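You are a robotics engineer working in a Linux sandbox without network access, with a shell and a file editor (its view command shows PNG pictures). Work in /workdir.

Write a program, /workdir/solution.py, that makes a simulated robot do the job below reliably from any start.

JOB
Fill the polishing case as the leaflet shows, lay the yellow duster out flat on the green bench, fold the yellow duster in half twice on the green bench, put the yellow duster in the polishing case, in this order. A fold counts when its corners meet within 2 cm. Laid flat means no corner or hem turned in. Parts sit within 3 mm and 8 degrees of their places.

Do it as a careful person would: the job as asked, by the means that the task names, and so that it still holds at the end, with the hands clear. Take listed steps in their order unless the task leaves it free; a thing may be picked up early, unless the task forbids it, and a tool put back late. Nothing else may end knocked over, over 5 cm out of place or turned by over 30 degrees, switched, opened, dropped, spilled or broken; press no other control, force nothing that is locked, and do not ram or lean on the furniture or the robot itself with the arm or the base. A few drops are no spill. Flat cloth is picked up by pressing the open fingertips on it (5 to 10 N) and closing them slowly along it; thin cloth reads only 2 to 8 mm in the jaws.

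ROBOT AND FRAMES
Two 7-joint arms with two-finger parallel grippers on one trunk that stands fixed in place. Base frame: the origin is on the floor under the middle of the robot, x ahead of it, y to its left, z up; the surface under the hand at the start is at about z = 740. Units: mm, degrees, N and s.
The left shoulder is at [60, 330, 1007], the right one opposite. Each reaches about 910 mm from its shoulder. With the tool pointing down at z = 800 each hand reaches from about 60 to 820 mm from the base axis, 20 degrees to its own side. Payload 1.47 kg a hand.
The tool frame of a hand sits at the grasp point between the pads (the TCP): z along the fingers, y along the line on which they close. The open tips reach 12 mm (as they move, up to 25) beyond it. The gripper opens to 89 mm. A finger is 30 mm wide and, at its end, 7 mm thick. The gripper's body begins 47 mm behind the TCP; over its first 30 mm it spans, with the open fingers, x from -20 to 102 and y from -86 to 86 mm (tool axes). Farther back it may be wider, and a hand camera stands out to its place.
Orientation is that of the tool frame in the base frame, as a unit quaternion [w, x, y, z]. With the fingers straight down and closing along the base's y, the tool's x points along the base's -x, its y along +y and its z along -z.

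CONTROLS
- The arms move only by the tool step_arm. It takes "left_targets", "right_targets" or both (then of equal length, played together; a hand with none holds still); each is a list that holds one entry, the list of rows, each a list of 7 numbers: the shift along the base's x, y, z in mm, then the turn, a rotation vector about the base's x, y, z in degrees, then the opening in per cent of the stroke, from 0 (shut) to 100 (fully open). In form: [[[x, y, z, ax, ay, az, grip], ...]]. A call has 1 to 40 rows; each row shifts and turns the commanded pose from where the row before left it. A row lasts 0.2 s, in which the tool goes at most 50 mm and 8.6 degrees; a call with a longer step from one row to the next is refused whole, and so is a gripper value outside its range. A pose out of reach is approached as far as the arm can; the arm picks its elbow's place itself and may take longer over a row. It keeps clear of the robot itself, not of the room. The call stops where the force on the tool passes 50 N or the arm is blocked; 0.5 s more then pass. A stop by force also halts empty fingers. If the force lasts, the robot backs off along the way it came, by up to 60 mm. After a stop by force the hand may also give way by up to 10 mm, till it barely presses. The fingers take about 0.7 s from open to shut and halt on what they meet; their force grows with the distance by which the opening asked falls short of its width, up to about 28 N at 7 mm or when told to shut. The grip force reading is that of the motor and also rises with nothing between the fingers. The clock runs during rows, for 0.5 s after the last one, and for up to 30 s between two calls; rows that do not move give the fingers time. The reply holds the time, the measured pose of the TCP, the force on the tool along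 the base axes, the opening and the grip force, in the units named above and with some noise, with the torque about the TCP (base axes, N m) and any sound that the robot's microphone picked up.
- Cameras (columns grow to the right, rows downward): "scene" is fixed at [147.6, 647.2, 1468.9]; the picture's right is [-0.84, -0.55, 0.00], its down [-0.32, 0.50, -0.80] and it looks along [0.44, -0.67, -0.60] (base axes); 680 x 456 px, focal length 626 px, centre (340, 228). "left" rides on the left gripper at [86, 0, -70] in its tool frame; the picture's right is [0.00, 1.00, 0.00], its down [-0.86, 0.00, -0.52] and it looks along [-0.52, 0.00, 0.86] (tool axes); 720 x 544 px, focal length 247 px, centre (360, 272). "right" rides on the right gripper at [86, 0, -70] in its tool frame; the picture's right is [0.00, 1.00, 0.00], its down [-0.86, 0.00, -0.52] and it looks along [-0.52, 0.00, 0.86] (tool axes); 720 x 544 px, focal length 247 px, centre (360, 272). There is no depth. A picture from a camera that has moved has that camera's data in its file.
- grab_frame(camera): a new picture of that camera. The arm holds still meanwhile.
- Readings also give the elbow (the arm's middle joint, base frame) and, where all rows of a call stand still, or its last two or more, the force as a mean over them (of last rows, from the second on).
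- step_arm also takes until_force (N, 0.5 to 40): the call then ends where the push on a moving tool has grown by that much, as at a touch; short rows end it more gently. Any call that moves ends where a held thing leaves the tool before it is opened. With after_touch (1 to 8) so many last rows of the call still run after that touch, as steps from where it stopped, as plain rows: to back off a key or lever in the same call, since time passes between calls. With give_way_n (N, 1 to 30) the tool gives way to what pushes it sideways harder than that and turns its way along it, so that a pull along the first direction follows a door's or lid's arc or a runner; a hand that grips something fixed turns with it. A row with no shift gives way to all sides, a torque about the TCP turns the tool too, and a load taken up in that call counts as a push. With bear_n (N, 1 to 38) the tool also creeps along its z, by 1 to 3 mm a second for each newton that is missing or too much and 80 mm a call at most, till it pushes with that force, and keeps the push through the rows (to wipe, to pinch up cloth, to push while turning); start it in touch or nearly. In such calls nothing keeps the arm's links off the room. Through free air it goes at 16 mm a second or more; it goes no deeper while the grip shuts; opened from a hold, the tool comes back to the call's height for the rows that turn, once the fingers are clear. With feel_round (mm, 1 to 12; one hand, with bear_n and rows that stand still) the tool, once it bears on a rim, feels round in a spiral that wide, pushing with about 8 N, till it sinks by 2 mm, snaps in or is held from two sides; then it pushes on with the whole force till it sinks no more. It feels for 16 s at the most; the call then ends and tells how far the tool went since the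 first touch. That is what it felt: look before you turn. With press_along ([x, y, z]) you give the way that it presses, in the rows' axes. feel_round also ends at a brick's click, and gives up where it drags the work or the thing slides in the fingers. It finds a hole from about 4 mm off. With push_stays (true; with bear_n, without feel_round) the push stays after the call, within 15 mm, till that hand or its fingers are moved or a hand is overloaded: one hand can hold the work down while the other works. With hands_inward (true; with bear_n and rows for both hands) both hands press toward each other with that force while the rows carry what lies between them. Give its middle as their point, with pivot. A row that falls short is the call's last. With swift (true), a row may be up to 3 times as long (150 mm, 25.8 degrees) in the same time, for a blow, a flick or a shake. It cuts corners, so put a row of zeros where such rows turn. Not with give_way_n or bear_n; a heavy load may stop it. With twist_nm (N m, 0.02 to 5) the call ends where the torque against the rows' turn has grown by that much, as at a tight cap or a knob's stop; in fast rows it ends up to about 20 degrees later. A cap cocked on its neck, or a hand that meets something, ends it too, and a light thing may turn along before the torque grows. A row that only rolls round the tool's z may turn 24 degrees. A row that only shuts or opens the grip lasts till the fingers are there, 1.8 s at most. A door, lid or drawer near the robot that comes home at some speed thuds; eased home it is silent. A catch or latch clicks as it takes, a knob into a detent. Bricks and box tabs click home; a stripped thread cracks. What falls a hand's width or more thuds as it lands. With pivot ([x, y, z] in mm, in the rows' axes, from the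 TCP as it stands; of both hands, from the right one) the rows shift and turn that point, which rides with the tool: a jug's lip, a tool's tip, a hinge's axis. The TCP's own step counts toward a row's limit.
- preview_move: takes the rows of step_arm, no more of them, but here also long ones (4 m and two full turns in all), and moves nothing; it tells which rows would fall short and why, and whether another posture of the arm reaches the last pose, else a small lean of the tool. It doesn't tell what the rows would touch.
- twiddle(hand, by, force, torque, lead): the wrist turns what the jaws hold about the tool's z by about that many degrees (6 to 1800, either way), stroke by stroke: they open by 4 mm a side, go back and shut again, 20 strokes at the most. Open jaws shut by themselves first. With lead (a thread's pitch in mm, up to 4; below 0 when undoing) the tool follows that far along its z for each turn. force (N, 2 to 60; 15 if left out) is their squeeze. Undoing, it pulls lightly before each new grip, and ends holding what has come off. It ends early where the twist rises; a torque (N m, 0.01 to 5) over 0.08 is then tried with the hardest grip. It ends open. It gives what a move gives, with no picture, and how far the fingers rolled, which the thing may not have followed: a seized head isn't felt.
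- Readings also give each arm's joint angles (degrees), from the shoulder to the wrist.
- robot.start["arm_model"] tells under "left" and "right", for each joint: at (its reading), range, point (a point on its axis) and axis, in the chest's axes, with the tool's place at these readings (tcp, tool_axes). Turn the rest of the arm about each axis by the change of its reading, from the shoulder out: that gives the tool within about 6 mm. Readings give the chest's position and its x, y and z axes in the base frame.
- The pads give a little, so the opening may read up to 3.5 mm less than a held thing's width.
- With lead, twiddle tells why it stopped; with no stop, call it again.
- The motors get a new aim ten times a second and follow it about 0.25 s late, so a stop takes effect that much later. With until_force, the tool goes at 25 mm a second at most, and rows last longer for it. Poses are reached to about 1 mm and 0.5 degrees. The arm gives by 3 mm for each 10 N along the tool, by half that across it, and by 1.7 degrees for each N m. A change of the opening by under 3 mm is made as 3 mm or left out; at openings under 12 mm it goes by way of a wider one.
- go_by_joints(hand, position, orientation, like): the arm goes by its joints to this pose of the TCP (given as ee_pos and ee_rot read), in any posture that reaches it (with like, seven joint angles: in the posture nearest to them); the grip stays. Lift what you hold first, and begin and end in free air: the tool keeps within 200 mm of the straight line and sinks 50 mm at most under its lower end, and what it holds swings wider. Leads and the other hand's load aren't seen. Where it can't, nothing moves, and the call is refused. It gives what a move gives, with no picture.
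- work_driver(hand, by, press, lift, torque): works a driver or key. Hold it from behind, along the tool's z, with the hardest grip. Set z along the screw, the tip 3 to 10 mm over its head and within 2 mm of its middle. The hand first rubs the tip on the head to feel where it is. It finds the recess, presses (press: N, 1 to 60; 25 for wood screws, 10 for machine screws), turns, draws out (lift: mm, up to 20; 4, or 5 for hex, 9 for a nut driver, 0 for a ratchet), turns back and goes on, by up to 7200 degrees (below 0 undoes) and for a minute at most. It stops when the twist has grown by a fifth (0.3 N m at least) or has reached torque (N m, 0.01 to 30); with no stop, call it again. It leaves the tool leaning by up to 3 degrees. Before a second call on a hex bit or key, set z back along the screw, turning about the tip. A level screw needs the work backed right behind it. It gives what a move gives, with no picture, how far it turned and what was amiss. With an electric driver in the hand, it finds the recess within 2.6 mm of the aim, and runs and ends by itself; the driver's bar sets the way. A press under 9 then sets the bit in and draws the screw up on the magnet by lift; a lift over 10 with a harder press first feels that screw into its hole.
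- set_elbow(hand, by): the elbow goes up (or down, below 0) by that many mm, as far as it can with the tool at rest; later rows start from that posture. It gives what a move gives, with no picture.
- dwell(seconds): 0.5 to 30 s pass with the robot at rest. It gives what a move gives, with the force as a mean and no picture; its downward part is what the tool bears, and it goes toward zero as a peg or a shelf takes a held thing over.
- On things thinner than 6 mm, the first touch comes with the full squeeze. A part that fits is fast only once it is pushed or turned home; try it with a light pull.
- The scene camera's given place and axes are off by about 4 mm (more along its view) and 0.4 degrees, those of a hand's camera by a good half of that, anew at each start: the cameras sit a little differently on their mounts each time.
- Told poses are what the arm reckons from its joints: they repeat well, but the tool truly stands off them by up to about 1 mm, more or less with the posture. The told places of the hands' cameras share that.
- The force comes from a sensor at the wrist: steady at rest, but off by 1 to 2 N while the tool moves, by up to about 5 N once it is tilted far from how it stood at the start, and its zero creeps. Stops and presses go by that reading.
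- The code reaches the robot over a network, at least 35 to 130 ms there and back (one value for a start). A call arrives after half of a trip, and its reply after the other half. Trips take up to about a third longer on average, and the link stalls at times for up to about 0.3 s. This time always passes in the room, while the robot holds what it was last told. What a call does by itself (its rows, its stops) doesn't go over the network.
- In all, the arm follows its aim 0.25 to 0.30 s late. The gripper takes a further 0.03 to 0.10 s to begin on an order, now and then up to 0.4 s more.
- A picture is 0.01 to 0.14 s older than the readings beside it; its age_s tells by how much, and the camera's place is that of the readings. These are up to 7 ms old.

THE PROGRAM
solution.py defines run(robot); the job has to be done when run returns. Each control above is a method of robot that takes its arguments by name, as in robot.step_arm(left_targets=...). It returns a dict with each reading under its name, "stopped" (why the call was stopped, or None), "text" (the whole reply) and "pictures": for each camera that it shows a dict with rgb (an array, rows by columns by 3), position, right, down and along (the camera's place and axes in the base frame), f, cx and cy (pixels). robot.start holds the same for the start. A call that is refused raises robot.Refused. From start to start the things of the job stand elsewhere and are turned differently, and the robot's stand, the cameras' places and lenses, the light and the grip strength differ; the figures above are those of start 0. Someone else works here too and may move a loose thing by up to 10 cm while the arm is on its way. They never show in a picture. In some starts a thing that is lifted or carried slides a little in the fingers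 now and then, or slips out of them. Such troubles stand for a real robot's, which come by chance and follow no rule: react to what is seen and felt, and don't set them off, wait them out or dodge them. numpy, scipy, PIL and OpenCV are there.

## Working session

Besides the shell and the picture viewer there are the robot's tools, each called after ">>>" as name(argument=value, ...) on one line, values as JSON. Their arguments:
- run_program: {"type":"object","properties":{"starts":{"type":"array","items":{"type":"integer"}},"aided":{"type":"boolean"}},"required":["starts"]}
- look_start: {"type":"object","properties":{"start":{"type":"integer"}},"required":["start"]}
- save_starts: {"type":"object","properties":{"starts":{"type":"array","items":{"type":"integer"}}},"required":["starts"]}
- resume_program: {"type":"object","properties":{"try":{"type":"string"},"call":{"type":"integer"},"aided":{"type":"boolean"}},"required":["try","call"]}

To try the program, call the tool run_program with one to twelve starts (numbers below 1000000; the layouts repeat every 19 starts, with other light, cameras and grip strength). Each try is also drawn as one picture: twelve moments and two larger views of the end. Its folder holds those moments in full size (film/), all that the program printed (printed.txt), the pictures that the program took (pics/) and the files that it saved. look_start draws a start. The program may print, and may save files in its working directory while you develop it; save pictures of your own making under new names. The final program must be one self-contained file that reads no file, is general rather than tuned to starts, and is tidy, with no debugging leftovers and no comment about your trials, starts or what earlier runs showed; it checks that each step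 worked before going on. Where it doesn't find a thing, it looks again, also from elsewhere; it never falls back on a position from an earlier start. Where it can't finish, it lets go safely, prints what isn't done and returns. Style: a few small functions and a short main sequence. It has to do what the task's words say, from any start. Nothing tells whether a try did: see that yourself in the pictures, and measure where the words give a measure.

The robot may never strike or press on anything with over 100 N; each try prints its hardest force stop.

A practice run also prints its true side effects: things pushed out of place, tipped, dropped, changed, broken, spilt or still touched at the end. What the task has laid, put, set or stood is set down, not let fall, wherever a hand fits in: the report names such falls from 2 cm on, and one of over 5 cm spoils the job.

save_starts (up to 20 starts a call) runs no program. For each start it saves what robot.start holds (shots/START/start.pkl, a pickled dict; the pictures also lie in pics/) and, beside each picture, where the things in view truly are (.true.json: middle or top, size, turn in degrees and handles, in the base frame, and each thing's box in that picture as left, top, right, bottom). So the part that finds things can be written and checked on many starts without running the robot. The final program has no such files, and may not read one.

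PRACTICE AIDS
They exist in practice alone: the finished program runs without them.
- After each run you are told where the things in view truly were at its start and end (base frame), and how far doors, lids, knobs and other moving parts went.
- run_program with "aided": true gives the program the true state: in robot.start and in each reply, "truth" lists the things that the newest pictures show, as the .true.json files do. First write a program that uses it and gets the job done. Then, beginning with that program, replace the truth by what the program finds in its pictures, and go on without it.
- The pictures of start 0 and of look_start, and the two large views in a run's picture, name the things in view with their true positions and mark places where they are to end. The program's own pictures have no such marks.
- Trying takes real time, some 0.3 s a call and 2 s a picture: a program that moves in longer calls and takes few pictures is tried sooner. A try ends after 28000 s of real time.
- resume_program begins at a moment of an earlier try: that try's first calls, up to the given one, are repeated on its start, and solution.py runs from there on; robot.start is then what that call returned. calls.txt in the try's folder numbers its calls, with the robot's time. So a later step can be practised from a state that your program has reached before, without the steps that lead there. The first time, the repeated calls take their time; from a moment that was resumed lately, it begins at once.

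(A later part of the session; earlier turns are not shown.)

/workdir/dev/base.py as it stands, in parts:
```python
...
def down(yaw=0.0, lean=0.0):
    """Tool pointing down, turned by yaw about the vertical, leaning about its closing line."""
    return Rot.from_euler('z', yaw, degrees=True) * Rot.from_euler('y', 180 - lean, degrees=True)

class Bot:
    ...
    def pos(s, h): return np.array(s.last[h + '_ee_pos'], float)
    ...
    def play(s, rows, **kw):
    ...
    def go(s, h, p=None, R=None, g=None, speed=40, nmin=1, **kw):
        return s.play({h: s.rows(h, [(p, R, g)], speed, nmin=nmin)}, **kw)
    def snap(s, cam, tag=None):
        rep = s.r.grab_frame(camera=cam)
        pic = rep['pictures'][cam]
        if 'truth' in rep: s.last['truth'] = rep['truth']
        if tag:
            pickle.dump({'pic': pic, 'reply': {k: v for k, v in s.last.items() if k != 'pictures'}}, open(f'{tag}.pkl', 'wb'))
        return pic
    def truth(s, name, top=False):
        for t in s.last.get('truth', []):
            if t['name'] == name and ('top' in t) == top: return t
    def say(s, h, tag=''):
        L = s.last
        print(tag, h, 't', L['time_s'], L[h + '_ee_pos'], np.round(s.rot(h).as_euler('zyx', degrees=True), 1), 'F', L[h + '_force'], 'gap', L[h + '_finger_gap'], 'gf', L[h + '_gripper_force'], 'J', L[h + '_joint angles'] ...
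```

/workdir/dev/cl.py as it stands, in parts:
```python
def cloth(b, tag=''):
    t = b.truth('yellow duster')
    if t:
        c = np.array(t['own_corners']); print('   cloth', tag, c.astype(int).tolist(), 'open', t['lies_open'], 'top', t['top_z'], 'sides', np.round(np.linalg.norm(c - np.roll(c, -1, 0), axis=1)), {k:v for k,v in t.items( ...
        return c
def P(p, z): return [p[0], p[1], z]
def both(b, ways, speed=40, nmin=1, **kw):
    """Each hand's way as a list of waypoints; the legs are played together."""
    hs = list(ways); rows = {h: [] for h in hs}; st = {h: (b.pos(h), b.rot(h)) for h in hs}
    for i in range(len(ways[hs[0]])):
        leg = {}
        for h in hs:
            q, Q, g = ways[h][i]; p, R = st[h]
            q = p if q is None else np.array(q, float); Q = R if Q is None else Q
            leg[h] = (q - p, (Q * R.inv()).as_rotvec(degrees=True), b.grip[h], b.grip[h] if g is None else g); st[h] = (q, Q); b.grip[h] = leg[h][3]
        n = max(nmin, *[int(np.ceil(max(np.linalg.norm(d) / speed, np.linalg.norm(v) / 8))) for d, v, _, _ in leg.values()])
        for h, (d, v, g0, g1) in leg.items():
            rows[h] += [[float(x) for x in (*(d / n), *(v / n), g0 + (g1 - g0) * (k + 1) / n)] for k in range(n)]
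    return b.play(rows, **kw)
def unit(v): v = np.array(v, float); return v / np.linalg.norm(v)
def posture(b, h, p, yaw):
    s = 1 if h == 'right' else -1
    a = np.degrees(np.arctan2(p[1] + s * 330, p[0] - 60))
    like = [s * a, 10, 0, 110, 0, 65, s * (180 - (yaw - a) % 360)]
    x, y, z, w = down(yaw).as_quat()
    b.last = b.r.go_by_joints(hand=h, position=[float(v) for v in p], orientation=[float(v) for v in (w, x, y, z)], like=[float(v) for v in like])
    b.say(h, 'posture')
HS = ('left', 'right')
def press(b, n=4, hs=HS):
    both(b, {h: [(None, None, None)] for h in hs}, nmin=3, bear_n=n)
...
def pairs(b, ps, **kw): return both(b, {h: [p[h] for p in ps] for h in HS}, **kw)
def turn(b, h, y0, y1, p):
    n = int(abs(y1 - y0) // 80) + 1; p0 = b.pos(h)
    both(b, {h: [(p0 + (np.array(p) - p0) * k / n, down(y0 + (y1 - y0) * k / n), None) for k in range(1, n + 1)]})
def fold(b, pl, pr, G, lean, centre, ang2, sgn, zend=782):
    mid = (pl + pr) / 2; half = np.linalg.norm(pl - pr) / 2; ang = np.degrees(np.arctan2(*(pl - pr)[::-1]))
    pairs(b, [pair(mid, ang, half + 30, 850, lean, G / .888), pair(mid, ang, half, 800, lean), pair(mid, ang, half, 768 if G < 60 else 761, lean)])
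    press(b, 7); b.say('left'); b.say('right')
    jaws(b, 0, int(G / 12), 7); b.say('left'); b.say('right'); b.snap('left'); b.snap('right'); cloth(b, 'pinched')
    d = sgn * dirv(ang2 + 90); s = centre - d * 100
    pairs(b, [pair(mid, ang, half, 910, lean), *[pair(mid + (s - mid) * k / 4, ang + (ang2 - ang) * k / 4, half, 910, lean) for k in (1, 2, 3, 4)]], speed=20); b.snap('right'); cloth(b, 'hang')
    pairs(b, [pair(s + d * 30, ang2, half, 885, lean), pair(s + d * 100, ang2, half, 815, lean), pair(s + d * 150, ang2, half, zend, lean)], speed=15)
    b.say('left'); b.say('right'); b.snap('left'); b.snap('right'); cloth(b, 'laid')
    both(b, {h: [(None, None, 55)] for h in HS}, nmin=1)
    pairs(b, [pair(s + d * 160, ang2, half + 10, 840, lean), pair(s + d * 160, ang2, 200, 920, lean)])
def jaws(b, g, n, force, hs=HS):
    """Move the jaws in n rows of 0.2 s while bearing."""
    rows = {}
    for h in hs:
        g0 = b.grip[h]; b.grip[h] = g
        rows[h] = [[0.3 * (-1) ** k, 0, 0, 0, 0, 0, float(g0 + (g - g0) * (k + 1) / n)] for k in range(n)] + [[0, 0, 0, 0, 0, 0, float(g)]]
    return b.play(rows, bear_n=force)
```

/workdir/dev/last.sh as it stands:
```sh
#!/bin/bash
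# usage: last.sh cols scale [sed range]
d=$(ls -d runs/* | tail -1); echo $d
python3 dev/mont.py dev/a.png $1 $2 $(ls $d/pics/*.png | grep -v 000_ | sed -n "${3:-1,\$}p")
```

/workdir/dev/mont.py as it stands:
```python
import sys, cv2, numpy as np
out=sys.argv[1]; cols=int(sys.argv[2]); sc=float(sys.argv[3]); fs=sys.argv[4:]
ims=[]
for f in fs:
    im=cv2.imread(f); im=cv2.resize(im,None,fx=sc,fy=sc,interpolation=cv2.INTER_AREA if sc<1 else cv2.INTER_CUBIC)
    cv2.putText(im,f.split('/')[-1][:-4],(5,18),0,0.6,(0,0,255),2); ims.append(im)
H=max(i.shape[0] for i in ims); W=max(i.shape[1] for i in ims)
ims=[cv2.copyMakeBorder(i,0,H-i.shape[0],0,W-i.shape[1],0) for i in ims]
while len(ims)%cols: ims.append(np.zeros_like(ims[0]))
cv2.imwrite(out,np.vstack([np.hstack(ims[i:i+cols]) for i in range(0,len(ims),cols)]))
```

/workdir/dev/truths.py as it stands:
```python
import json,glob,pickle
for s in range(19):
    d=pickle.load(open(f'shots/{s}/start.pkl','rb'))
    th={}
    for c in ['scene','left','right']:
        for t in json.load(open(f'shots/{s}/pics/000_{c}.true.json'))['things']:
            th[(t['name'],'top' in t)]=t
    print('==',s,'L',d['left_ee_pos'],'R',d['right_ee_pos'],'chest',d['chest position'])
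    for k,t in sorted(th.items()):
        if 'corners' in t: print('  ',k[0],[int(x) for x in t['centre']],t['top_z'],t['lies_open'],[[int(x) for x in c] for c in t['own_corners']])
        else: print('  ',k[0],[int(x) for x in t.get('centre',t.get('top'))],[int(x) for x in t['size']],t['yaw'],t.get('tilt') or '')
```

View /workdir/start0/pics/000_scene.png

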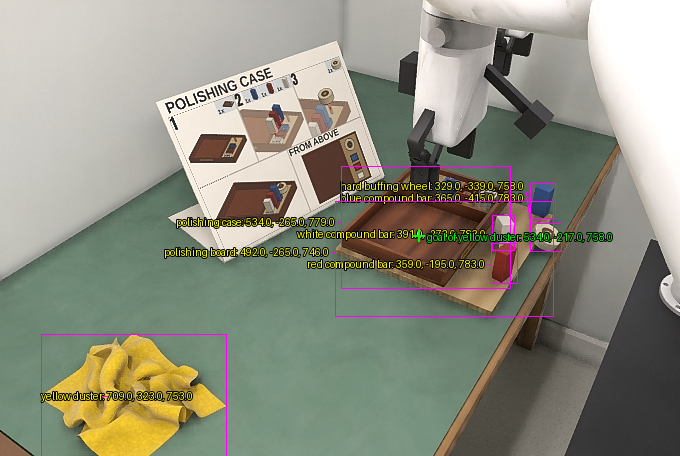

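```bash
cd /workdir; cat > dev/e11.py <<'E'
VARS = [dict(d=35,G=62,N=7), dict(d=50,G=62,N=7), dict(d=35,G=72,N=10), dict(d=50,G=72,N=10)]
BASE = 19
def spread(c): return max(np.linalg.norm(c[i] - c[j]) for i in range(4) for j in range(4))
def cc(b, cam, tag):
    b.snap(cam); t = b.truth('yellow duster'); c = np.array(t['own_corners'])
    print(tag, c.astype(int).tolist(), 'spread %.0f' % spread(c), 'top', t['top_z']); return c
def run(robot):
    k = int(os.path.basename(os.getcwd())[:3]) - BASE; V = VARS[k]; print(V)
    b = Bot(robot); h = 'right'
    c = cc(b, 'left', 'fold1')
    hem = c[:, :2].mean(0); e = unit((c[2] + c[3] - c[0] - c[1])[:2]); n = np.array([-e[1], e[0]])
    ang = np.degrees(np.arctan2(n[1], n[0])); p = hem + n * V['d']
    both(b, {'left': [(P(hem + n * 330, 900), None, None), (None, None, None)], h: [(P(p, 850), down(ang), V['G'] / .888), (P(p, 767), None, None)]})
    press(b, V['N'], [h]); jaws(b, 0, 6, V['N'], [h]); print('gap', b.last[h + '_finger_gap'], b.last[h + '_gripper_force'], b.pos(h))
    cc(b, h, 'pinched')
    b.go(h, P(p, 915), speed=15); print('gap', b.last[h + '_finger_gap'], b.last[h + '_gripper_force']); cc(b, h, 'hang'); b.snap('left')
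    d = e
    both(b, {h: [(P(p + d * 30, 885), None, None), (P(p + d * 100, 815), None, None), (P(p + d * 150, 785), None, None)]}, speed=15)
    cc(b, h, 'laid'); b.go(h, g=55); b.go(h, P(p + d * 160, 840)); b.go(h, P(p + d * 90, 920)); cc(b, h, 'end')
E
cat dev/base.py dev/cl.py dev/e11.py > solution.py
```

```text
(no output)
```

>>> resume_program(try="runs/015_start9", call=40, aided=true)

```text
start 9: the program ran to its end; ended at 108 s after 14 calls; force stops 0; side effects: none; picture: runs/019_start9/film.png
truly, at the start (base frame, mm): white compound bar middle [448.0, -257.0, 783.0], turned -87.0 degrees; red compound bar middle [393.0, -157.0, 783.0], turned -35.0 degrees; blue compound bar middle [405.0, -292.0, 783.0], turned -54.0 degrees; hard buffing wheel middle [395.0, -387.0, 762.0], turned -78.0 degrees; yellow duster middle [701.0, 299.0, 753.0], its own corners [[593.0, 216.0, 741.0], [810.0, 234.0, 741.0], [796.0, 390.0, 741.0], [596.0, 377.0, 741.0]], 40% lying open; green bench top [745.0, -192.0, 740.0], turned -90.0 degrees; polishing case top [584.0, -217.0, 758.0], turned -90.0 degrees; polishing board middle [542.0, -265.0, 746.0], turned -90.0 degrees; polishing case middle [584.0, -265.0, 779.0], turned -90.0 degrees
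truly, at the end (base frame, mm): red compound bar middle [393.0, -157.0, 783.0], turned -35.0 degrees; yellow duster middle [592.0, 91.0, 751.0], its own corners [[451.0, -30.0, 741.0], [612.0, 32.0, 741.0], [662.0, 19.0, 741.0], [708.0, 101.0, 743.0]], 33% lying open; polishing case top [584.0, -217.0, 758.0], turned -90.0 degrees; polishing leaflet middle [885.0, -139.0, 873.0], turned -107.0 degrees; polishing board middle [542.0, -265.0, 746.0], turned -90.0 degrees; polishing case middle [584.0, -265.0, 779.0], turned -90.0 degrees; red tape gun middle [744.0, 579.0, 769.0], turned 10.0 degrees
{'d': 35, 'G': 62, 'N': 7}
fold1 [[434, -31, 741], [439, -30, 742], [713, 96, 742], [705, 100, 741]] spread 307 top 759.0
gap 2.4 3.6 [558.9  66.  766.6]
pinched [[453, -31, 741], [468, -27, 742], [686, 39, 741], [708, 95, 741]] spread 284 top 759.0
gap 2.4 3.1
hang [[450, -30, 741], [573, 20, 756], [621, -16, 807], [708, 98, 742]] spread 288 top 901.0
laid [[451, -30, 741], [613, 35, 741], [659, 18, 741], [709, 100, 742]] spread 289 top 817.0
end [[451, -30, 741], [612, 32, 741], [662, 19, 741], [708, 101, 743]] spread 288 top 798.0
```

>>> resume_program(try="runs/015_start9", call=40, aided=true)

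```text
start 9: the program ran to its end; ended at 105 s after 14 calls; force stops 0; side effects: none; picture: runs/020_start9/film.png
truly, at the start (base frame, mm): white compound bar middle [448.0, -257.0, 783.0], turned -87.0 degrees; red compound bar middle [393.0, -157.0, 783.0], turned -35.0 degrees; blue compound bar middle [405.0, -292.0, 783.0], turned -54.0 degrees; hard buffing wheel middle [395.0, -387.0, 762.0], turned -78.0 degrees; yellow duster middle [701.0, 299.0, 753.0], its own corners [[593.0, 216.0, 741.0], [810.0, 234.0, 741.0], [796.0, 390.0, 741.0], [596.0, 377.0, 741.0]], 40% lying open; green bench top [745.0, -192.0, 740.0], turned -90.0 degrees; polishing case top [584.0, -217.0, 758.0], turned -90.0 degrees; polishing board middle [542.0, -265.0, 746.0], turned -90.0 degrees; polishing case middle [584.0, -265.0, 779.0], turned -90.0 degrees
truly, at the end (base frame, mm): red compound bar middle [393.0, -157.0, 783.0], turned -35.0 degrees; yellow duster middle [581.0, 109.0, 754.0], its own corners [[457.0, -19.0, 741.0], [575.0, 51.0, 746.0], [621.0, 49.0, 741.0], [690.0, 122.0, 741.0]], 29% lying open; polishing case top [584.0, -217.0, 758.0], turned -90.0 degrees; polishing leaflet middle [885.0, -139.0, 873.0], turned -107.0 degrees; polishing board middle [542.0, -265.0, 746.0], turned -90.0 degrees; polishing case middle [584.0, -265.0, 779.0], turned -90.0 degrees; red tape gun middle [744.0, 579.0, 769.0], turned 10.0 degrees
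{'d': 50, 'G': 62, 'N': 7}
fold1 [[434, -31, 741], [439, -30, 742], [713, 96, 742], [705, 100, 741]] spread 307 top 759.0
gap 3.2 27.6 [552.9  80.  770. ]
pinched [[453, -19, 741], [472, -14, 741], [680, 27, 741], [704, 77, 741]] spread 269 top 765.0
gap 2.0 27.3
hang [[457, -18, 741], [554, 40, 764], [598, 10, 779], [689, 122, 741]] spread 271 top 899.0
laid [[457, -18, 741], [573, 52, 748], [625, 52, 741], [690, 122, 741]] spread 272 top 820.0
end [[457, -19, 741], [575, 51, 746], [621, 49, 741], [690, 122, 741]] spread 272 top 797.0
```

>>> resume_program(try="runs/015_start9", call=40, aided=true)

```text
start 9: the program ran to its end; ended at 104 s after 14 calls; force stops 0; side effects: none; picture: runs/021_start9/film.png
truly, at the start (base frame, mm): white compound bar middle [448.0, -257.0, 783.0], turned -87.0 degrees; red compound bar middle [393.0, -157.0, 783.0], turned -35.0 degrees; blue compound bar middle [405.0, -292.0, 783.0], turned -54.0 degrees; hard buffing wheel middle [395.0, -387.0, 762.0], turned -78.0 degrees; yellow duster middle [701.0, 299.0, 753.0], its own corners [[593.0, 216.0, 741.0], [810.0, 234.0, 741.0], [796.0, 390.0, 741.0], [596.0, 377.0, 741.0]], 40% lying open; green bench top [745.0, -192.0, 740.0], turned -90.0 degrees; polishing case top [584.0, -217.0, 758.0], turned -90.0 degrees; polishing board middle [542.0, -265.0, 746.0], turned -90.0 degrees; polishing case middle [584.0, -265.0, 779.0], turned -90.0 degrees
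truly, at the end (base frame, mm): red compound bar middle [393.0, -157.0, 783.0], turned -35.0 degrees; yellow duster middle [614.0, 109.0, 750.0], its own corners [[634.0, 0.0, 741.0], [583.0, 33.0, 770.0], [616.0, 14.0, 741.0], [586.0, 34.0, 742.0]], 27% lying open; polishing case top [584.0, -217.0, 758.0], turned -90.0 degrees; polishing leaflet middle [885.0, -139.0, 873.0], turned -107.0 degrees; polishing board middle [542.0, -265.0, 746.0], turned -90.0 degrees; polishing case middle [584.0, -265.0, 779.0], turned -90.0 degrees; red tape gun middle [744.0, 579.0, 769.0], turned 10.0 degrees
{'d': 35, 'G': 72, 'N': 10}
fold1 [[434, -31, 741], [439, -30, 742], [713, 96, 742], [705, 100, 741]] spread 307 top 759.0
gap 10.8 28.4 [560.9  67.8 767.3]
pinched [[517, -46, 741], [539, -22, 743], [690, 69, 742], [680, 76, 741]] spread 208 top 771.0
gap 3.2 8.1
hang [[576, -24, 786], [533, 0, 784], [592, 1, 776], [576, 22, 761]] spread 60 top 900.0
laid [[634, -1, 741], [572, 32, 764], [616, 14, 741], [586, 34, 742]] spread 74 top 818.0
end [[634, 0, 741], [583, 33, 770], [616, 14, 741], [586, 34, 742]] spread 67 top 779.0
```

>>> resume_program(try="runs/015_start9", call=40, aided=true)

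```text
start 9: the program ran to its end; ended at 109 s after 14 calls; force stops 0; side effects: none; picture: runs/022_start9/film.png
truly, at the start (base frame, mm): white compound bar middle [448.0, -257.0, 783.0], turned -87.0 degrees; red compound bar middle [393.0, -157.0, 783.0], turned -35.0 degrees; blue compound bar middle [405.0, -292.0, 783.0], turned -54.0 degrees; hard buffing wheel middle [395.0, -387.0, 762.0], turned -78.0 degrees; yellow duster middle [701.0, 299.0, 753.0], its own corners [[593.0, 216.0, 741.0], [810.0, 234.0, 741.0], [796.0, 390.0, 741.0], [596.0, 377.0, 741.0]], 40% lying open; green bench top [745.0, -192.0, 740.0], turned -90.0 degrees; polishing case top [584.0, -217.0, 758.0], turned -90.0 degrees; polishing board middle [542.0, -265.0, 746.0], turned -90.0 degrees; polishing case middle [584.0, -265.0, 779.0], turned -90.0 degrees
truly, at the end (base frame, mm): red compound bar middle [393.0, -157.0, 783.0], turned -35.0 degrees; yellow duster middle [619.0, 125.0, 749.0], its own corners [[601.0, 23.0, 741.0], [595.0, 28.0, 742.0], [617.0, 39.0, 741.0], [581.0, 45.0, 741.0]], 27% lying open; polishing case top [584.0, -217.0, 758.0], turned -90.0 degrees; polishing leaflet middle [885.0, -139.0, 873.0], turned -107.0 degrees; polishing board middle [542.0, -265.0, 746.0], turned -90.0 degrees; polishing case middle [584.0, -265.0, 779.0], turned -90.0 degrees; red tape gun middle [744.0, 579.0, 769.0], turned 10.0 degrees
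{'d': 50, 'G': 72, 'N': 10}
fold1 [[434, -31, 741], [439, -30, 742], [713, 96, 742], [705, 100, 741]] spread 307 top 759.0
gap 4.4 4.0 [553.   80.7 766.6]
pinched [[477, -22, 741], [481, -19, 742], [682, 60, 742], [677, 68, 741]] spread 221 top 776.0
gap 2.8 28.3
hang [[574, 12, 774], [560, 15, 779], [604, 18, 781], [578, 37, 761]] spread 44 top 915.0
laid [[593, 23, 741], [589, 29, 742], [630, 41, 741], [577, 46, 741]] spread 53 top 838.0
end [[601, 23, 741], [595, 28, 742], [617, 39, 741], [581, 45, 741]] spread 36 top 784.0
```

```bash
cd /workdir; bash dev/last.sh 3 0.75
```

```text
runs/022_start9
```

View /workdir/dev/a.png

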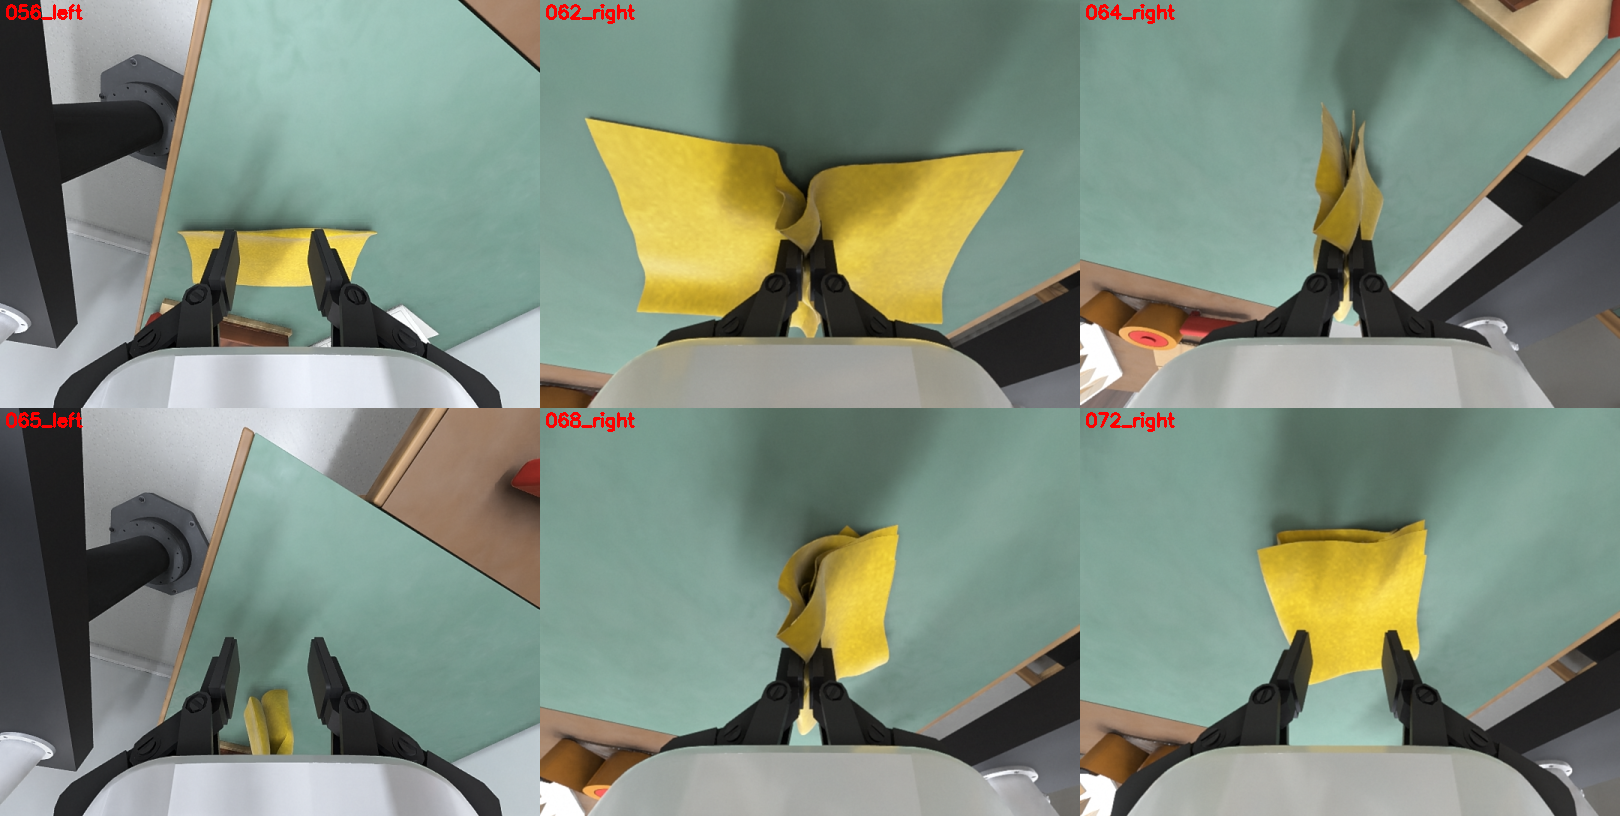

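```bash
cd /workdir; cat > dev/e12.py <<'E'
VARS = [dict(dh=30,dc=122,lh=3,lc=12,G=72,N=10), dict(dh=37,dc=120,lh=5,lc=16,G=72,N=10), dict(dh=24,dc=122,lh=0,lc=11,G=72,N=12), dict(dh=30,dc=122,lh=3,lc=12,G=66,N=12)]
BASE = 23
def spread(c): return max(np.linalg.norm(c[i] - c[j]) for i in range(4) for j in range(4))
def cc(b, cam, tag, o=None, e=None):
    b.snap(cam); t = b.truth('yellow duster'); c = np.array(t['own_corners']); q = c
    if o is not None: q = np.c_[(c[:, :2] - o) @ e, (c[:, :2] - o) @ [-e[1], e[0]], c[:, 2]]
    print(tag, q.astype(int).tolist(), 'spread %.0f' % spread(c), 'top', t['top_z']); return c
def gaps(b): print('gaps', [(b.last[h + '_finger_gap'], b.last[h + '_gripper_force'], round(b.pos(h)[2])) for h in HS])
def run(robot):
    k = int(os.path.basename(os.getcwd())[:3]) - BASE; V = VARS[k]; print(V)
    b = Bot(robot)
    b.snap('left'); c = np.array(b.truth('yellow duster')['own_corners'])
    hem = c[:, :2].mean(0); e = unit((c[2] + c[3] - c[0] - c[1])[:2]); n = np.array([-e[1], e[0]])
    ang = np.degrees(np.arctan2(n[1], n[0]))
    def pr(s, z, g=None, out=0):
        return {'right': (P(hem + n * (V['dh'] - out) + e * s, z), down(ang, V['lh']), g), 'left': (P(hem + n * (V['dc'] + out) + e * s, z), down(ang + 180, V['lc']), g)}
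    pairs(b, [pr(0, 850, V['G'] / .888, 30), pr(0, 800), pr(0, 767)])
    press(b, V['N']); jaws(b, 0, 6, V['N']); gaps(b)
    cc(b, 'right', 'pinched', hem, e)
    pairs(b, [pr(0, 915)], speed=15); gaps(b); cc(b, 'right', 'hang', hem, e)
    pairs(b, [pr(30, 885), pr(100, 815), pr(150, 785)], speed=15)
    cc(b, 'right', 'laid', hem, e); pairs(b, [pr(150, 785, 55)]); pairs(b, [pr(160, 840, None, 10), pr(100, 920, None, 40)]); cc(b, 'right', 'end', hem, e)
E
cat dev/base.py dev/cl.py dev/e12.py > solution.py
```

```text
(no output)
```

>>> resume_program(try="runs/015_start9", call=40, aided=true)

```text
start 9: the program ran to its end; ended at 110 s after 12 calls; force stops 0; side effects: none; picture: runs/023_start9/film.png
truly, at the start (base frame, mm): white compound bar middle [448.0, -257.0, 783.0], turned -87.0 degrees; red compound bar middle [393.0, -157.0, 783.0], turned -35.0 degrees; blue compound bar middle [405.0, -292.0, 783.0], turned -54.0 degrees; hard buffing wheel middle [395.0, -387.0, 762.0], turned -78.0 degrees; yellow duster middle [701.0, 299.0, 753.0], its own corners [[593.0, 216.0, 741.0], [810.0, 234.0, 741.0], [796.0, 390.0, 741.0], [596.0, 377.0, 741.0]], 40% lying open; green bench top [745.0, -192.0, 740.0], turned -90.0 degrees; polishing case top [584.0, -217.0, 758.0], turned -90.0 degrees; polishing board middle [542.0, -265.0, 746.0], turned -90.0 degrees; polishing case middle [584.0, -265.0, 779.0], turned -90.0 degrees
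truly, at the end (base frame, mm): white compound bar middle [448.0, -257.0, 783.0], turned -87.0 degrees; red compound bar middle [393.0, -157.0, 783.0], turned -35.0 degrees; blue compound bar middle [405.0, -292.0, 783.0], turned -54.0 degrees; hard buffing wheel middle [395.0, -387.0, 762.0], turned -78.0 degrees; yellow duster middle [619.0, 136.0, 756.0], its own corners [[603.0, 57.0, 741.0], [569.0, 55.0, 741.0], [642.0, 39.0, 741.0], [567.0, 66.0, 741.0]], 25% lying open; polishing leaflet middle [885.0, -139.0, 873.0], turned -107.0 degrees; polishing board middle [542.0, -265.0, 746.0], turned -90.0 degrees; red tape gun middle [744.0, 579.0, 769.0], turned 10.0 degrees; polishing case middle [584.0, -265.0, 779.0], turned -90.0 degrees
{'dh': 30, 'dc': 122, 'lh': 3, 'lc': 12, 'G': 72, 'N': 10}
gaps [(2.8, 27.4, 768), (3.6, 6.0, 767)]
pinched [[-75, -12, 741], [-71, -5, 742], [113, -11, 741], [128, 12, 741]] spread 206 top 773.0
gaps [(2.8, 27.7, 907), (3.6, 5.6, 908)]
hang [[-26, 12, 802], [-48, 20, 805], [14, -12, 779], [7, 21, 754]] spread 76 top 913.0
laid [[56, 12, 741], [17, 17, 741], [67, -22, 741], [12, 29, 741]] spread 76 top 828.0
end [[37, 8, 741], [5, 20, 741], [64, -24, 741], [8, 31, 741]] spread 80 top 796.0
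```

>>> resume_program(try="runs/015_start9", call=40, aided=true)

```text
start 9: the program ran to its end; ended at 110 s after 12 calls; force stops 0; side effects: none; picture: runs/024_start9/film.png
truly, at the start (base frame, mm): white compound bar middle [448.0, -257.0, 783.0], turned -87.0 degrees; red compound bar middle [393.0, -157.0, 783.0], turned -35.0 degrees; blue compound bar middle [405.0, -292.0, 783.0], turned -54.0 degrees; hard buffing wheel middle [395.0, -387.0, 762.0], turned -78.0 degrees; yellow duster middle [701.0, 299.0, 753.0], its own corners [[593.0, 216.0, 741.0], [810.0, 234.0, 741.0], [796.0, 390.0, 741.0], [596.0, 377.0, 741.0]], 40% lying open; green bench top [745.0, -192.0, 740.0], turned -90.0 degrees; polishing case top [584.0, -217.0, 758.0], turned -90.0 degrees; polishing board middle [542.0, -265.0, 746.0], turned -90.0 degrees; polishing case middle [584.0, -265.0, 779.0], turned -90.0 degrees
truly, at the end (base frame, mm): white compound bar middle [448.0, -257.0, 783.0], turned -87.0 degrees; red compound bar middle [393.0, -157.0, 783.0], turned -35.0 degrees; blue compound bar middle [405.0, -292.0, 783.0], turned -54.0 degrees; hard buffing wheel middle [395.0, -387.0, 762.0], turned -78.0 degrees; yellow duster middle [634.0, 129.0, 748.0], its own corners [[570.0, 39.0, 741.0], [569.0, 44.0, 742.0], [612.0, 43.0, 741.0], [588.0, 58.0, 741.0]], 28% lying open; polishing leaflet middle [885.0, -139.0, 873.0], turned -107.0 degrees; polishing board middle [542.0, -265.0, 746.0], turned -90.0 degrees; red tape gun middle [744.0, 579.0, 769.0], turned 10.0 degrees; polishing case middle [584.0, -265.0, 779.0], turned -90.0 degrees
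{'dh': 37, 'dc': 120, 'lh': 5, 'lc': 16, 'G': 72, 'N': 10}
gaps [(4.0, 6.5, 768), (6.8, 6.6, 768)]
pinched [[-81, -23, 741], [-79, -18, 742], [118, -2, 742], [112, 5, 741]] spread 201 top 766.0
gaps [(3.6, 5.0, 908), (6.8, 7.4, 908)]
hang [[-25, 1, 765], [-23, 2, 773], [6, -2, 771], [5, 10, 772]] spread 33 top 906.0
laid [[12, -2, 741], [13, 1, 742], [50, -8, 741], [34, 10, 741]] spread 39 top 818.0
end [[0, 5, 741], [0, 10, 742], [39, -8, 741], [24, 15, 741]] spread 43 top 774.0
```

>>> resume_program(try="runs/015_start9", call=40, aided=true)

```text
start 9: the program ran to its end; ended at 109 s after 12 calls; force stops 0; side effects: none; picture: runs/025_start9/film.png
truly, at the start (base frame, mm): white compound bar middle [448.0, -257.0, 783.0], turned -87.0 degrees; red compound bar middle [393.0, -157.0, 783.0], turned -35.0 degrees; blue compound bar middle [405.0, -292.0, 783.0], turned -54.0 degrees; hard buffing wheel middle [395.0, -387.0, 762.0], turned -78.0 degrees; yellow duster middle [701.0, 299.0, 753.0], its own corners [[593.0, 216.0, 741.0], [810.0, 234.0, 741.0], [796.0, 390.0, 741.0], [596.0, 377.0, 741.0]], 40% lying open; green bench top [745.0, -192.0, 740.0], turned -90.0 degrees; polishing case top [584.0, -217.0, 758.0], turned -90.0 degrees; polishing board middle [542.0, -265.0, 746.0], turned -90.0 degrees; polishing case middle [584.0, -265.0, 779.0], turned -90.0 degrees
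truly, at the end (base frame, mm): white compound bar middle [448.0, -257.0, 783.0], turned -87.0 degrees; red compound bar middle [393.0, -157.0, 783.0], turned -35.0 degrees; blue compound bar middle [405.0, -292.0, 783.0], turned -54.0 degrees; hard buffing wheel middle [395.0, -387.0, 762.0], turned -78.0 degrees; yellow duster middle [627.0, 132.0, 752.0], its own corners [[558.0, 53.0, 741.0], [575.0, 52.0, 743.0], [663.0, 62.0, 741.0], [568.0, 55.0, 741.0]], 27% lying open; polishing leaflet middle [885.0, -139.0, 873.0], turned -107.0 degrees; polishing board middle [542.0, -265.0, 746.0], turned -90.0 degrees; red tape gun middle [744.0, 579.0, 769.0], turned 10.0 degrees; polishing case middle [584.0, -265.0, 779.0], turned -90.0 degrees
{'dh': 24, 'dc': 122, 'lh': 0, 'lc': 11, 'G': 72, 'N': 12}
gaps [(6.8, 8.0, 768), (3.2, 8.0, 767)]
pinched [[-117, 0, 741], [-108, 2, 742], [118, -7, 741], [128, 10, 741]] spread 247 top 779.0
gaps [(2.8, 27.7, 907), (3.2, 7.8, 904)]
hang [[-8, 25, 751], [-24, 20, 774], [8, -1, 767], [6, 15, 750]] spread 40 top 911.0
laid [[-2, 29, 741], [14, 18, 743], [93, -11, 741], [6, 25, 741]] spread 104 top 831.0
end [[-5, 23, 741], [9, 15, 743], [93, -12, 741], [4, 21, 741]] spread 105 top 772.0
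```

>>> resume_program(try="runs/015_start9", call=40, aided=true)

```text
start 9: the program ran to its end; ended at 110 s after 12 calls; force stops 0; side effects: none; picture: runs/026_start9/film.png
truly, at the start (base frame, mm): white compound bar middle [448.0, -257.0, 783.0], turned -87.0 degrees; red compound bar middle [393.0, -157.0, 783.0], turned -35.0 degrees; blue compound bar middle [405.0, -292.0, 783.0], turned -54.0 degrees; hard buffing wheel middle [395.0, -387.0, 762.0], turned -78.0 degrees; yellow duster middle [701.0, 299.0, 753.0], its own corners [[593.0, 216.0, 741.0], [810.0, 234.0, 741.0], [796.0, 390.0, 741.0], [596.0, 377.0, 741.0]], 40% lying open; green bench top [745.0, -192.0, 740.0], turned -90.0 degrees; polishing case top [584.0, -217.0, 758.0], turned -90.0 degrees; polishing board middle [542.0, -265.0, 746.0], turned -90.0 degrees; polishing case middle [584.0, -265.0, 779.0], turned -90.0 degrees
truly, at the end (base frame, mm): white compound bar middle [448.0, -257.0, 783.0], turned -87.0 degrees; red compound bar middle [393.0, -157.0, 783.0], turned -35.0 degrees; blue compound bar middle [405.0, -292.0, 783.0], turned -54.0 degrees; hard buffing wheel middle [395.0, -387.0, 762.0], turned -78.0 degrees; yellow duster middle [611.0, 132.0, 750.0], its own corners [[551.0, 41.0, 741.0], [571.0, 35.0, 741.0], [583.0, 51.0, 741.0], [580.0, 51.0, 741.0]], 27% lying open; polishing leaflet middle [885.0, -139.0, 873.0], turned -107.0 degrees; polishing board middle [542.0, -265.0, 746.0], turned -90.0 degrees; red tape gun middle [744.0, 579.0, 769.0], turned 10.0 degrees; polishing case middle [584.0, -265.0, 779.0], turned -90.0 degrees
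{'dh': 30, 'dc': 122, 'lh': 3, 'lc': 12, 'G': 66, 'N': 12}
gaps [(6.0, 10.8, 768), (7.2, 10.6, 768)]
pinched [[-103, -9, 741], [-100, -4, 743], [136, 6, 742], [134, 18, 741]] spread 240 top 767.0
gaps [(3.2, 27.6, 908), (6.0, 8.5, 906)]
hang [[-37, 29, 752], [-33, 13, 769], [22, 20, 748], [19, 17, 758]] spread 61 top 907.0
laid [[-13, 17, 741], [2, 3, 741], [19, 12, 741], [15, 13, 741]] spread 33 top 816.0
end [[-16, 15, 741], [-1, 1, 741], [16, 11, 741], [13, 12, 741]] spread 34 top 779.0
```

```bash
cd /workdir; cat > dev/ex.py <<'E'
def spread(c): return max(np.linalg.norm(c[i] - c[j]) for i in range(4) for j in range(4))
def cc(b, cam, tag, o=None, e=None):
    b.snap(cam); t = b.truth('yellow duster')
    if not t: print(tag, 'unseen'); return
    c = np.array(t['own_corners']); q = c
    if o is not None: q = np.c_[(c[:, :2] - o) @ e, (c[:, :2] - o) @ [-e[1], e[0]], c[:, 2]]
    print(tag, q.astype(int).tolist(), 'spread %.0f' % spread(c), 'top', t['top_z']); return c
def gaps(b): print('gaps', [(b.last[h + '_finger_gap'], b.last[h + '_gripper_force'], round(b.pos(h)[2], 1)) for h in HS])
def variant(VARS, BASE):
    V = VARS[int(os.path.basename(os.getcwd())[:3]) - BASE]; print(V); return V
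def tilt(e, a): return Rot.from_rotvec(np.radians(a) * np.array([-e[1], e[0], 0]))
E
cat > dev/e13.py <<'E'
VARS = [dict(dh=18,dc=124,lh=2,lc=6,G=50,N=7,m=4,t=-2), dict(dh=18,dc=124,lh=2,lc=6,G=50,N=7,m=-12,t=0)]
def run(robot):
    V = variant(VARS, 27)
    b = Bot(robot)
    b.snap('left'); c = np.array(b.truth('yellow duster')['own_corners'])
    hem = c[:, :2].mean(0); e = unit((c[2] + c[3] - c[0] - c[1])[:2]); n = np.array([-e[1], e[0]])
    ang = np.degrees(np.arctan2(n[1], n[0]))
    def pr(s, z, g=None, out=0, t=0):
        return {'right': (P(hem + n * (V['dh'] - out) + e * s, z), tilt(e, t) * down(ang, V['lh']), g), 'left': (P(hem + n * (V['dc'] + out) + e * s, z), tilt(e, t) * down(ang + 180, V['lc']), g)}
    s0 = -150 - V['m'] + V['G'] / 2; t = V['t']
    pairs(b, [pr(s0, 850, V['G'] / .888, 30), pr(s0, 800), pr(s0, 767, t=t)])
    press(b, V['N']); cc(b, 'right', 'pressed', hem, e); jaws(b, 0, 5, V['N']); gaps(b)
    cc(b, 'right', 'pinched', hem, e); b.snap('left')
    pairs(b, [pr(-90, 805), pr(0, 865)], speed=12); gaps(b); cc(b, 'right', 'hang', hem, e)
    pairs(b, [pr(60, 840, t=10), pr(112, 785, t=20)], speed=12)
    cc(b, 'right', 'laid', hem, e); pairs(b, [pr(112, 785, 30, t=20)]); cc(b, 'right', 'open', hem, e); pairs(b, [pr(150, 810, None, 0, 20), pr(100, 920, None, 40)]); cc(b, 'right', 'end', hem, e); b.snap('left')
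E
cat dev/base.py dev/cl.py dev/ex.py dev/e13.py > solution.py
```

```text
(no output)
```

>>> resume_program(try="runs/015_start9", call=40, aided=true)

```text
start 9: the program ran to its end; ended at 113 s after 16 calls; force stops 0; side effects: none; picture: runs/027_start9/film.png
truly, at the start (base frame, mm): white compound bar middle [448.0, -257.0, 783.0], turned -87.0 degrees; red compound bar middle [393.0, -157.0, 783.0], turned -35.0 degrees; blue compound bar middle [405.0, -292.0, 783.0], turned -54.0 degrees; hard buffing wheel middle [395.0, -387.0, 762.0], turned -78.0 degrees; yellow duster middle [701.0, 299.0, 753.0], its own corners [[593.0, 216.0, 741.0], [810.0, 234.0, 741.0], [796.0, 390.0, 741.0], [596.0, 377.0, 741.0]], 40% lying open; green bench top [745.0, -192.0, 740.0], turned -90.0 degrees; polishing case top [584.0, -217.0, 758.0], turned -90.0 degrees; polishing board middle [542.0, -265.0, 746.0], turned -90.0 degrees; polishing case middle [584.0, -265.0, 779.0], turned -90.0 degrees
truly, at the end (base frame, mm): white compound bar middle [448.0, -257.0, 783.0], turned -87.0 degrees; red compound bar middle [393.0, -157.0, 783.0], turned -35.0 degrees; blue compound bar middle [405.0, -292.0, 783.0], turned -54.0 degrees; hard buffing wheel middle [395.0, -387.0, 762.0], turned -78.0 degrees; yellow duster middle [587.0, 118.0, 746.0], its own corners [[590.0, 48.0, 746.0], [597.0, 55.0, 752.0], [696.0, 86.0, 742.0], [689.0, 92.0, 741.0]], 29% lying open; green bench top [745.0, -192.0, 740.0], turned -90.0 degrees; polishing case top [584.0, -217.0, 758.0], turned -90.0 degrees; polishing leaflet middle [885.0, -139.0, 873.0], turned -107.0 degrees; polishing board middle [542.0, -265.0, 746.0], turned -90.0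 degrees; polishing case middle [584.0, -265.0, 779.0], turned -90.0 degrees; red tape gun middle [744.0, 579.0, 769.0], turned 10.0 degrees
{'dh': 18, 'dc': 124, 'lh': 2, 'lc': 6, 'G': 50, 'N': 7, 'm': 4, 't': -2}
pressed [[-151, 1, 740], [-149, 2, 742], [153, -3, 742], [147, 3, 741]] spread 305 top 759.0
gaps [(4.0, 27.7, np.float64(766.5)), (5.2, 18.8, np.float64(766.6))]
pinched [[-128, 2, 741], [-128, 2, 742], [133, -5, 742], [129, 3, 741]] spread 262 top 763.0
gaps [(4.0, 28.1, np.float64(861.3)), (5.2, 18.8, np.float64(861.0))]
hang [[-3, 0, 834], [-3, 0, 836], [133, -5, 742], [130, 4, 741]] spread 167 top 856.0
laid [[46, 1, 816], [45, 2, 818], [133, -5, 742], [129, 3, 741]] spread 117 top 836.0
open [[21, 5, 746], [30, 8, 752], [133, -5, 742], [129, 3, 741]] spread 113 top 764.0
end [[21, 5, 746], [30, 8, 752], [133, -5, 742], [129, 3, 741]] spread 113 top 764.0
```

```bash
cd /workdir; bash dev/last.sh 3 0.7 '2,10'
```

```text
runs/027_start9
```

View /workdir/dev/a.png

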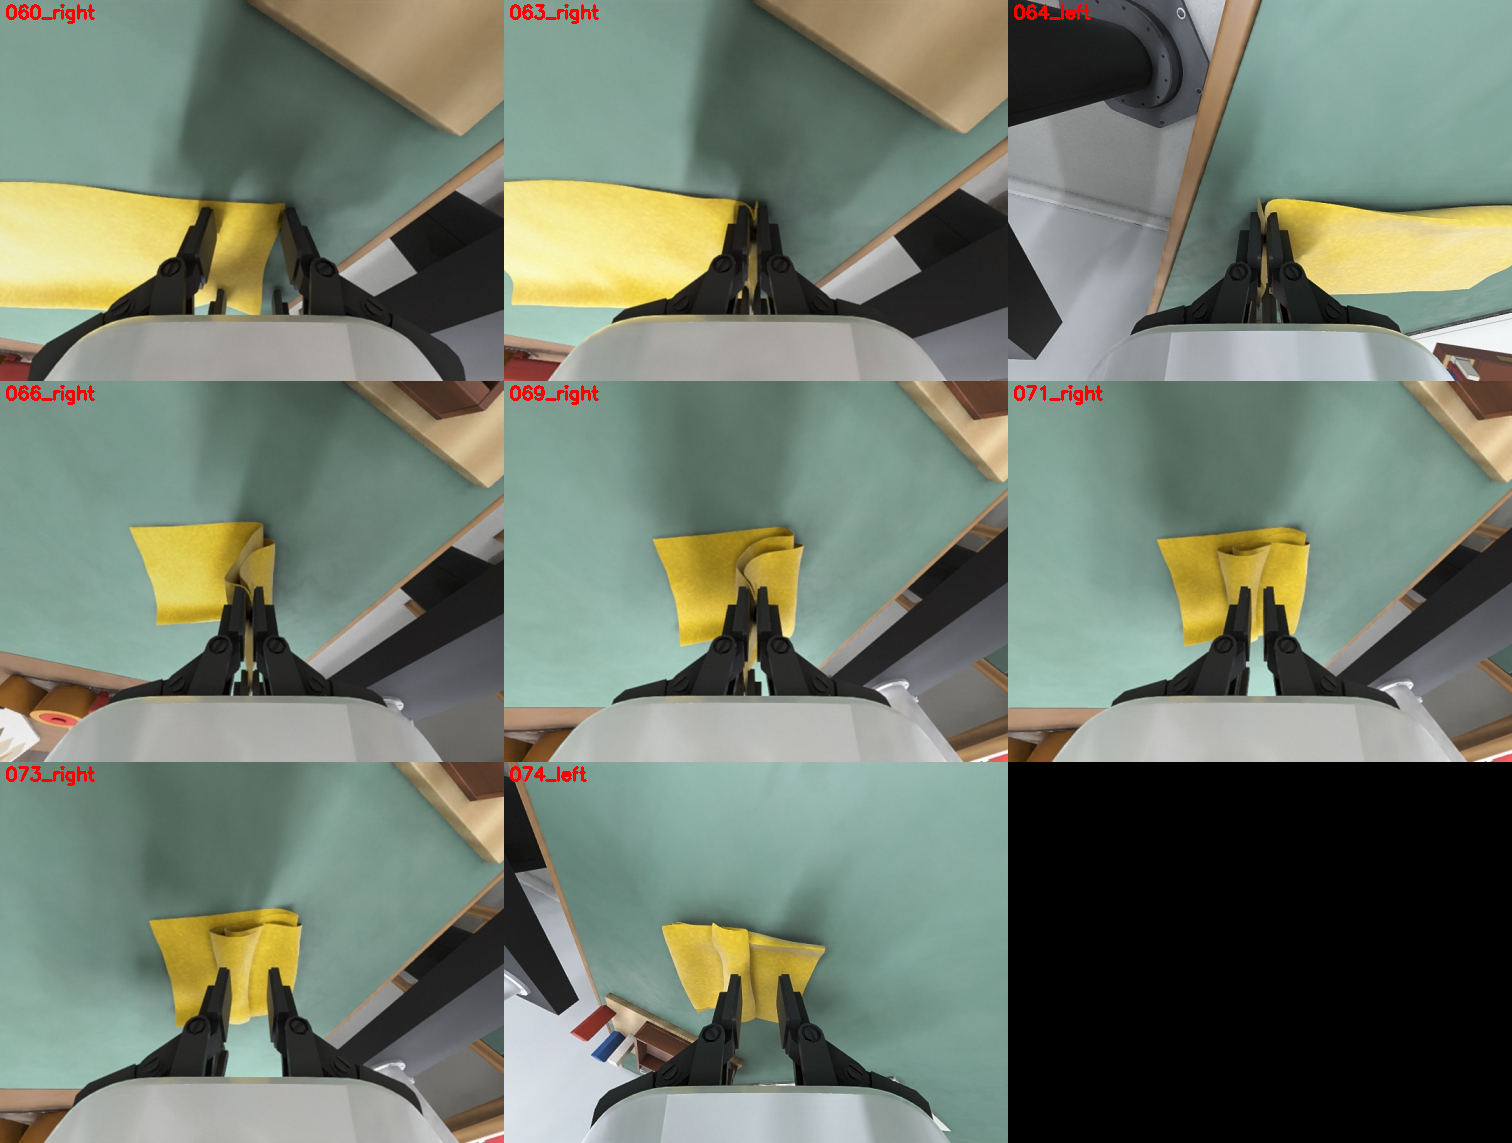

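```bash
cd /workdir; tail -12 runs/027_start9/calls.txt | cut -c1-420; ls runs/027_start9
```

```text
45 104.1 s step_arm
46 104.2 s grab_frame
47 104.3 s grab_frame
48 108.0 s step_arm
49 108.1 s grab_frame
50 110.1 s step_arm
51 110.2 s grab_frame
52 111.6 s step_arm
53 111.7 s grab_frame
54 113.1 s step_arm
55 113.2 s grab_frame
56 113.3 s grab_frame
calls.txt
film
film.png
pics
printed.txt
solution.py
```

```bash
cd /workdir; cat runs/027_start9/printed.txt | tail -9 | cut -c1-200; python3 - <<'E'
import json,numpy as np
for n in ['066_right','069_right','071_right','073_right']:
    d=json.load(open(f'runs/027_start9/pics/{n}.json')); print(n,{k:d[k] for k in d if k in('position','along','right')})
E
```

```text
{'dh': 18, 'dc': 124, 'lh': 2, 'lc': 6, 'G': 50, 'N': 7, 'm': 4, 't': -2}
pressed [[-151, 1, 740], [-149, 2, 742], [153, -3, 742], [147, 3, 741]] spread 305 top 759.0
gaps [(4.0, 27.7, np.float64(766.5)), (5.2, 18.8, np.float64(766.6))]
pinched [[-128, 2, 741], [-128, 2, 742], [133, -5, 742], [129, 3, 741]] spread 262 top 763.0
gaps [(4.0, 28.1, np.float64(861.3)), (5.2, 18.8, np.float64(861.0))]
hang [[-3, 0, 834], [-3, 0, 836], [133, -5, 742], [130, 4, 741]] spread 167 top 856.0
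laid [[46, 1, 816], [45, 2, 818], [133, -5, 742], [129, 3, 741]] spread 117 top 836.0
open [[21, 5, 746], [30, 8, 752], [133, -5, 742], [129, 3, 741]] spread 113 top 764.0
end [[21, 5, 746], [30, 8, 752], [133, -5, 742], [129, 3, 741]] spread 113 top 764.0
066_right {'position': [602.1, -31.5, 927.7], 'right': [-0.9032, -0.4292, -0.0042], 'along': [-0.2317, 0.4958, -0.837]}
069_right {'position': [658.9, -3.5, 908.8], 'right': [-0.8961, -0.4171, 0.1517], 'along': [-0.3446, 0.4382, -0.8302]}
071_right {'position': [659.0, -3.7, 908.3], 'right': [-0.8961, -0.4169, 0.1522], 'along': [-0.3449, 0.438, -0.8301]}
073_right {'position': [659.0, -3.7, 908.3], 'right': [-0.8962, -0.4168, 0.1521], 'along': [-0.3447, 0.4382, -0.8301]}
```

```bash
cd /workdir; python3 - <<'E'
import re
s=open('dev/cl.py').read()
s=s.replace("    return b.play(rows, **kw)\ndef unit","    r = b.play(rows, **kw)\n    for h in hs:\n        if not kw and np.linalg.norm(b.pos(h) - st[h][0]) > 8: print('SHORT', h, b.pos(h), np.round(st[h][0]), r['text'][:200])\n    return r\ndef unit")
s=s.replace("    b.say(h, 'posture')\n","")
s=s.replace("press(b, 7); b.say('left'); b.say('right')","press(b, 7)").replace("7); b.say('left'); b.say('right'); b.snap('left'); b.snap('right'); cloth(b, 'pinched')","7)").replace("; b.snap('right'); cloth(b, 'hang')","").replace("    b.say('left'); b.say('right'); b.snap('left'); b.snap('right'); cloth(b, 'laid')\n","")
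open('dev/cl.py','w').write(s)
s=open('dev/ex.py').read().replace("round(b.pos(h)[2], 1)","float(b.pos(h)[2])"); open('dev/ex.py','w').write(s)
E
python3 dev/truths.py | grep -E "polishing case \[.*(779|778)" | awk '{print $3,$4}' | sort | uniq -c
cat > dev/e14.py <<'E'
def run(robot):
    b = Bot(robot)
    c = cc(b, 'left', 'flat')
    pl, pr = (c[2, :2] + c[3, :2]) / 2 + [0, -18], (c[0, :2] + c[1, :2]) / 2 + [0, 18]
    b.go('left', P(pl, 900))
    turn(b, 'right', 90, 270, P(pr - [0, 50], 900))
    centre = np.array([530., 40])
    fold(b, pl, pr, 50, 0, centre, 10, -1)
    both(b, {'right': [([400, -100, 930], None, None)]})
    turn(b, 'left', 190, 280, [520, 150, 930]); turn(b, 'right', 190, 100, [530, -80, 930])
    c = cc(b, 'left', 'fold1')
E
cat dev/base.py dev/cl.py dev/ex.py dev/e14.py > solution.py
```

```text
      1 [434, -265,
      2 [484, -165,
      4 [484, -215,
      1 [534, -165,
      4 [534, -265,
      2 [534, -315,
      1 [584, -215,
      2 [584, -265,
      1 [584, -315,
      1 [584, -365,
```

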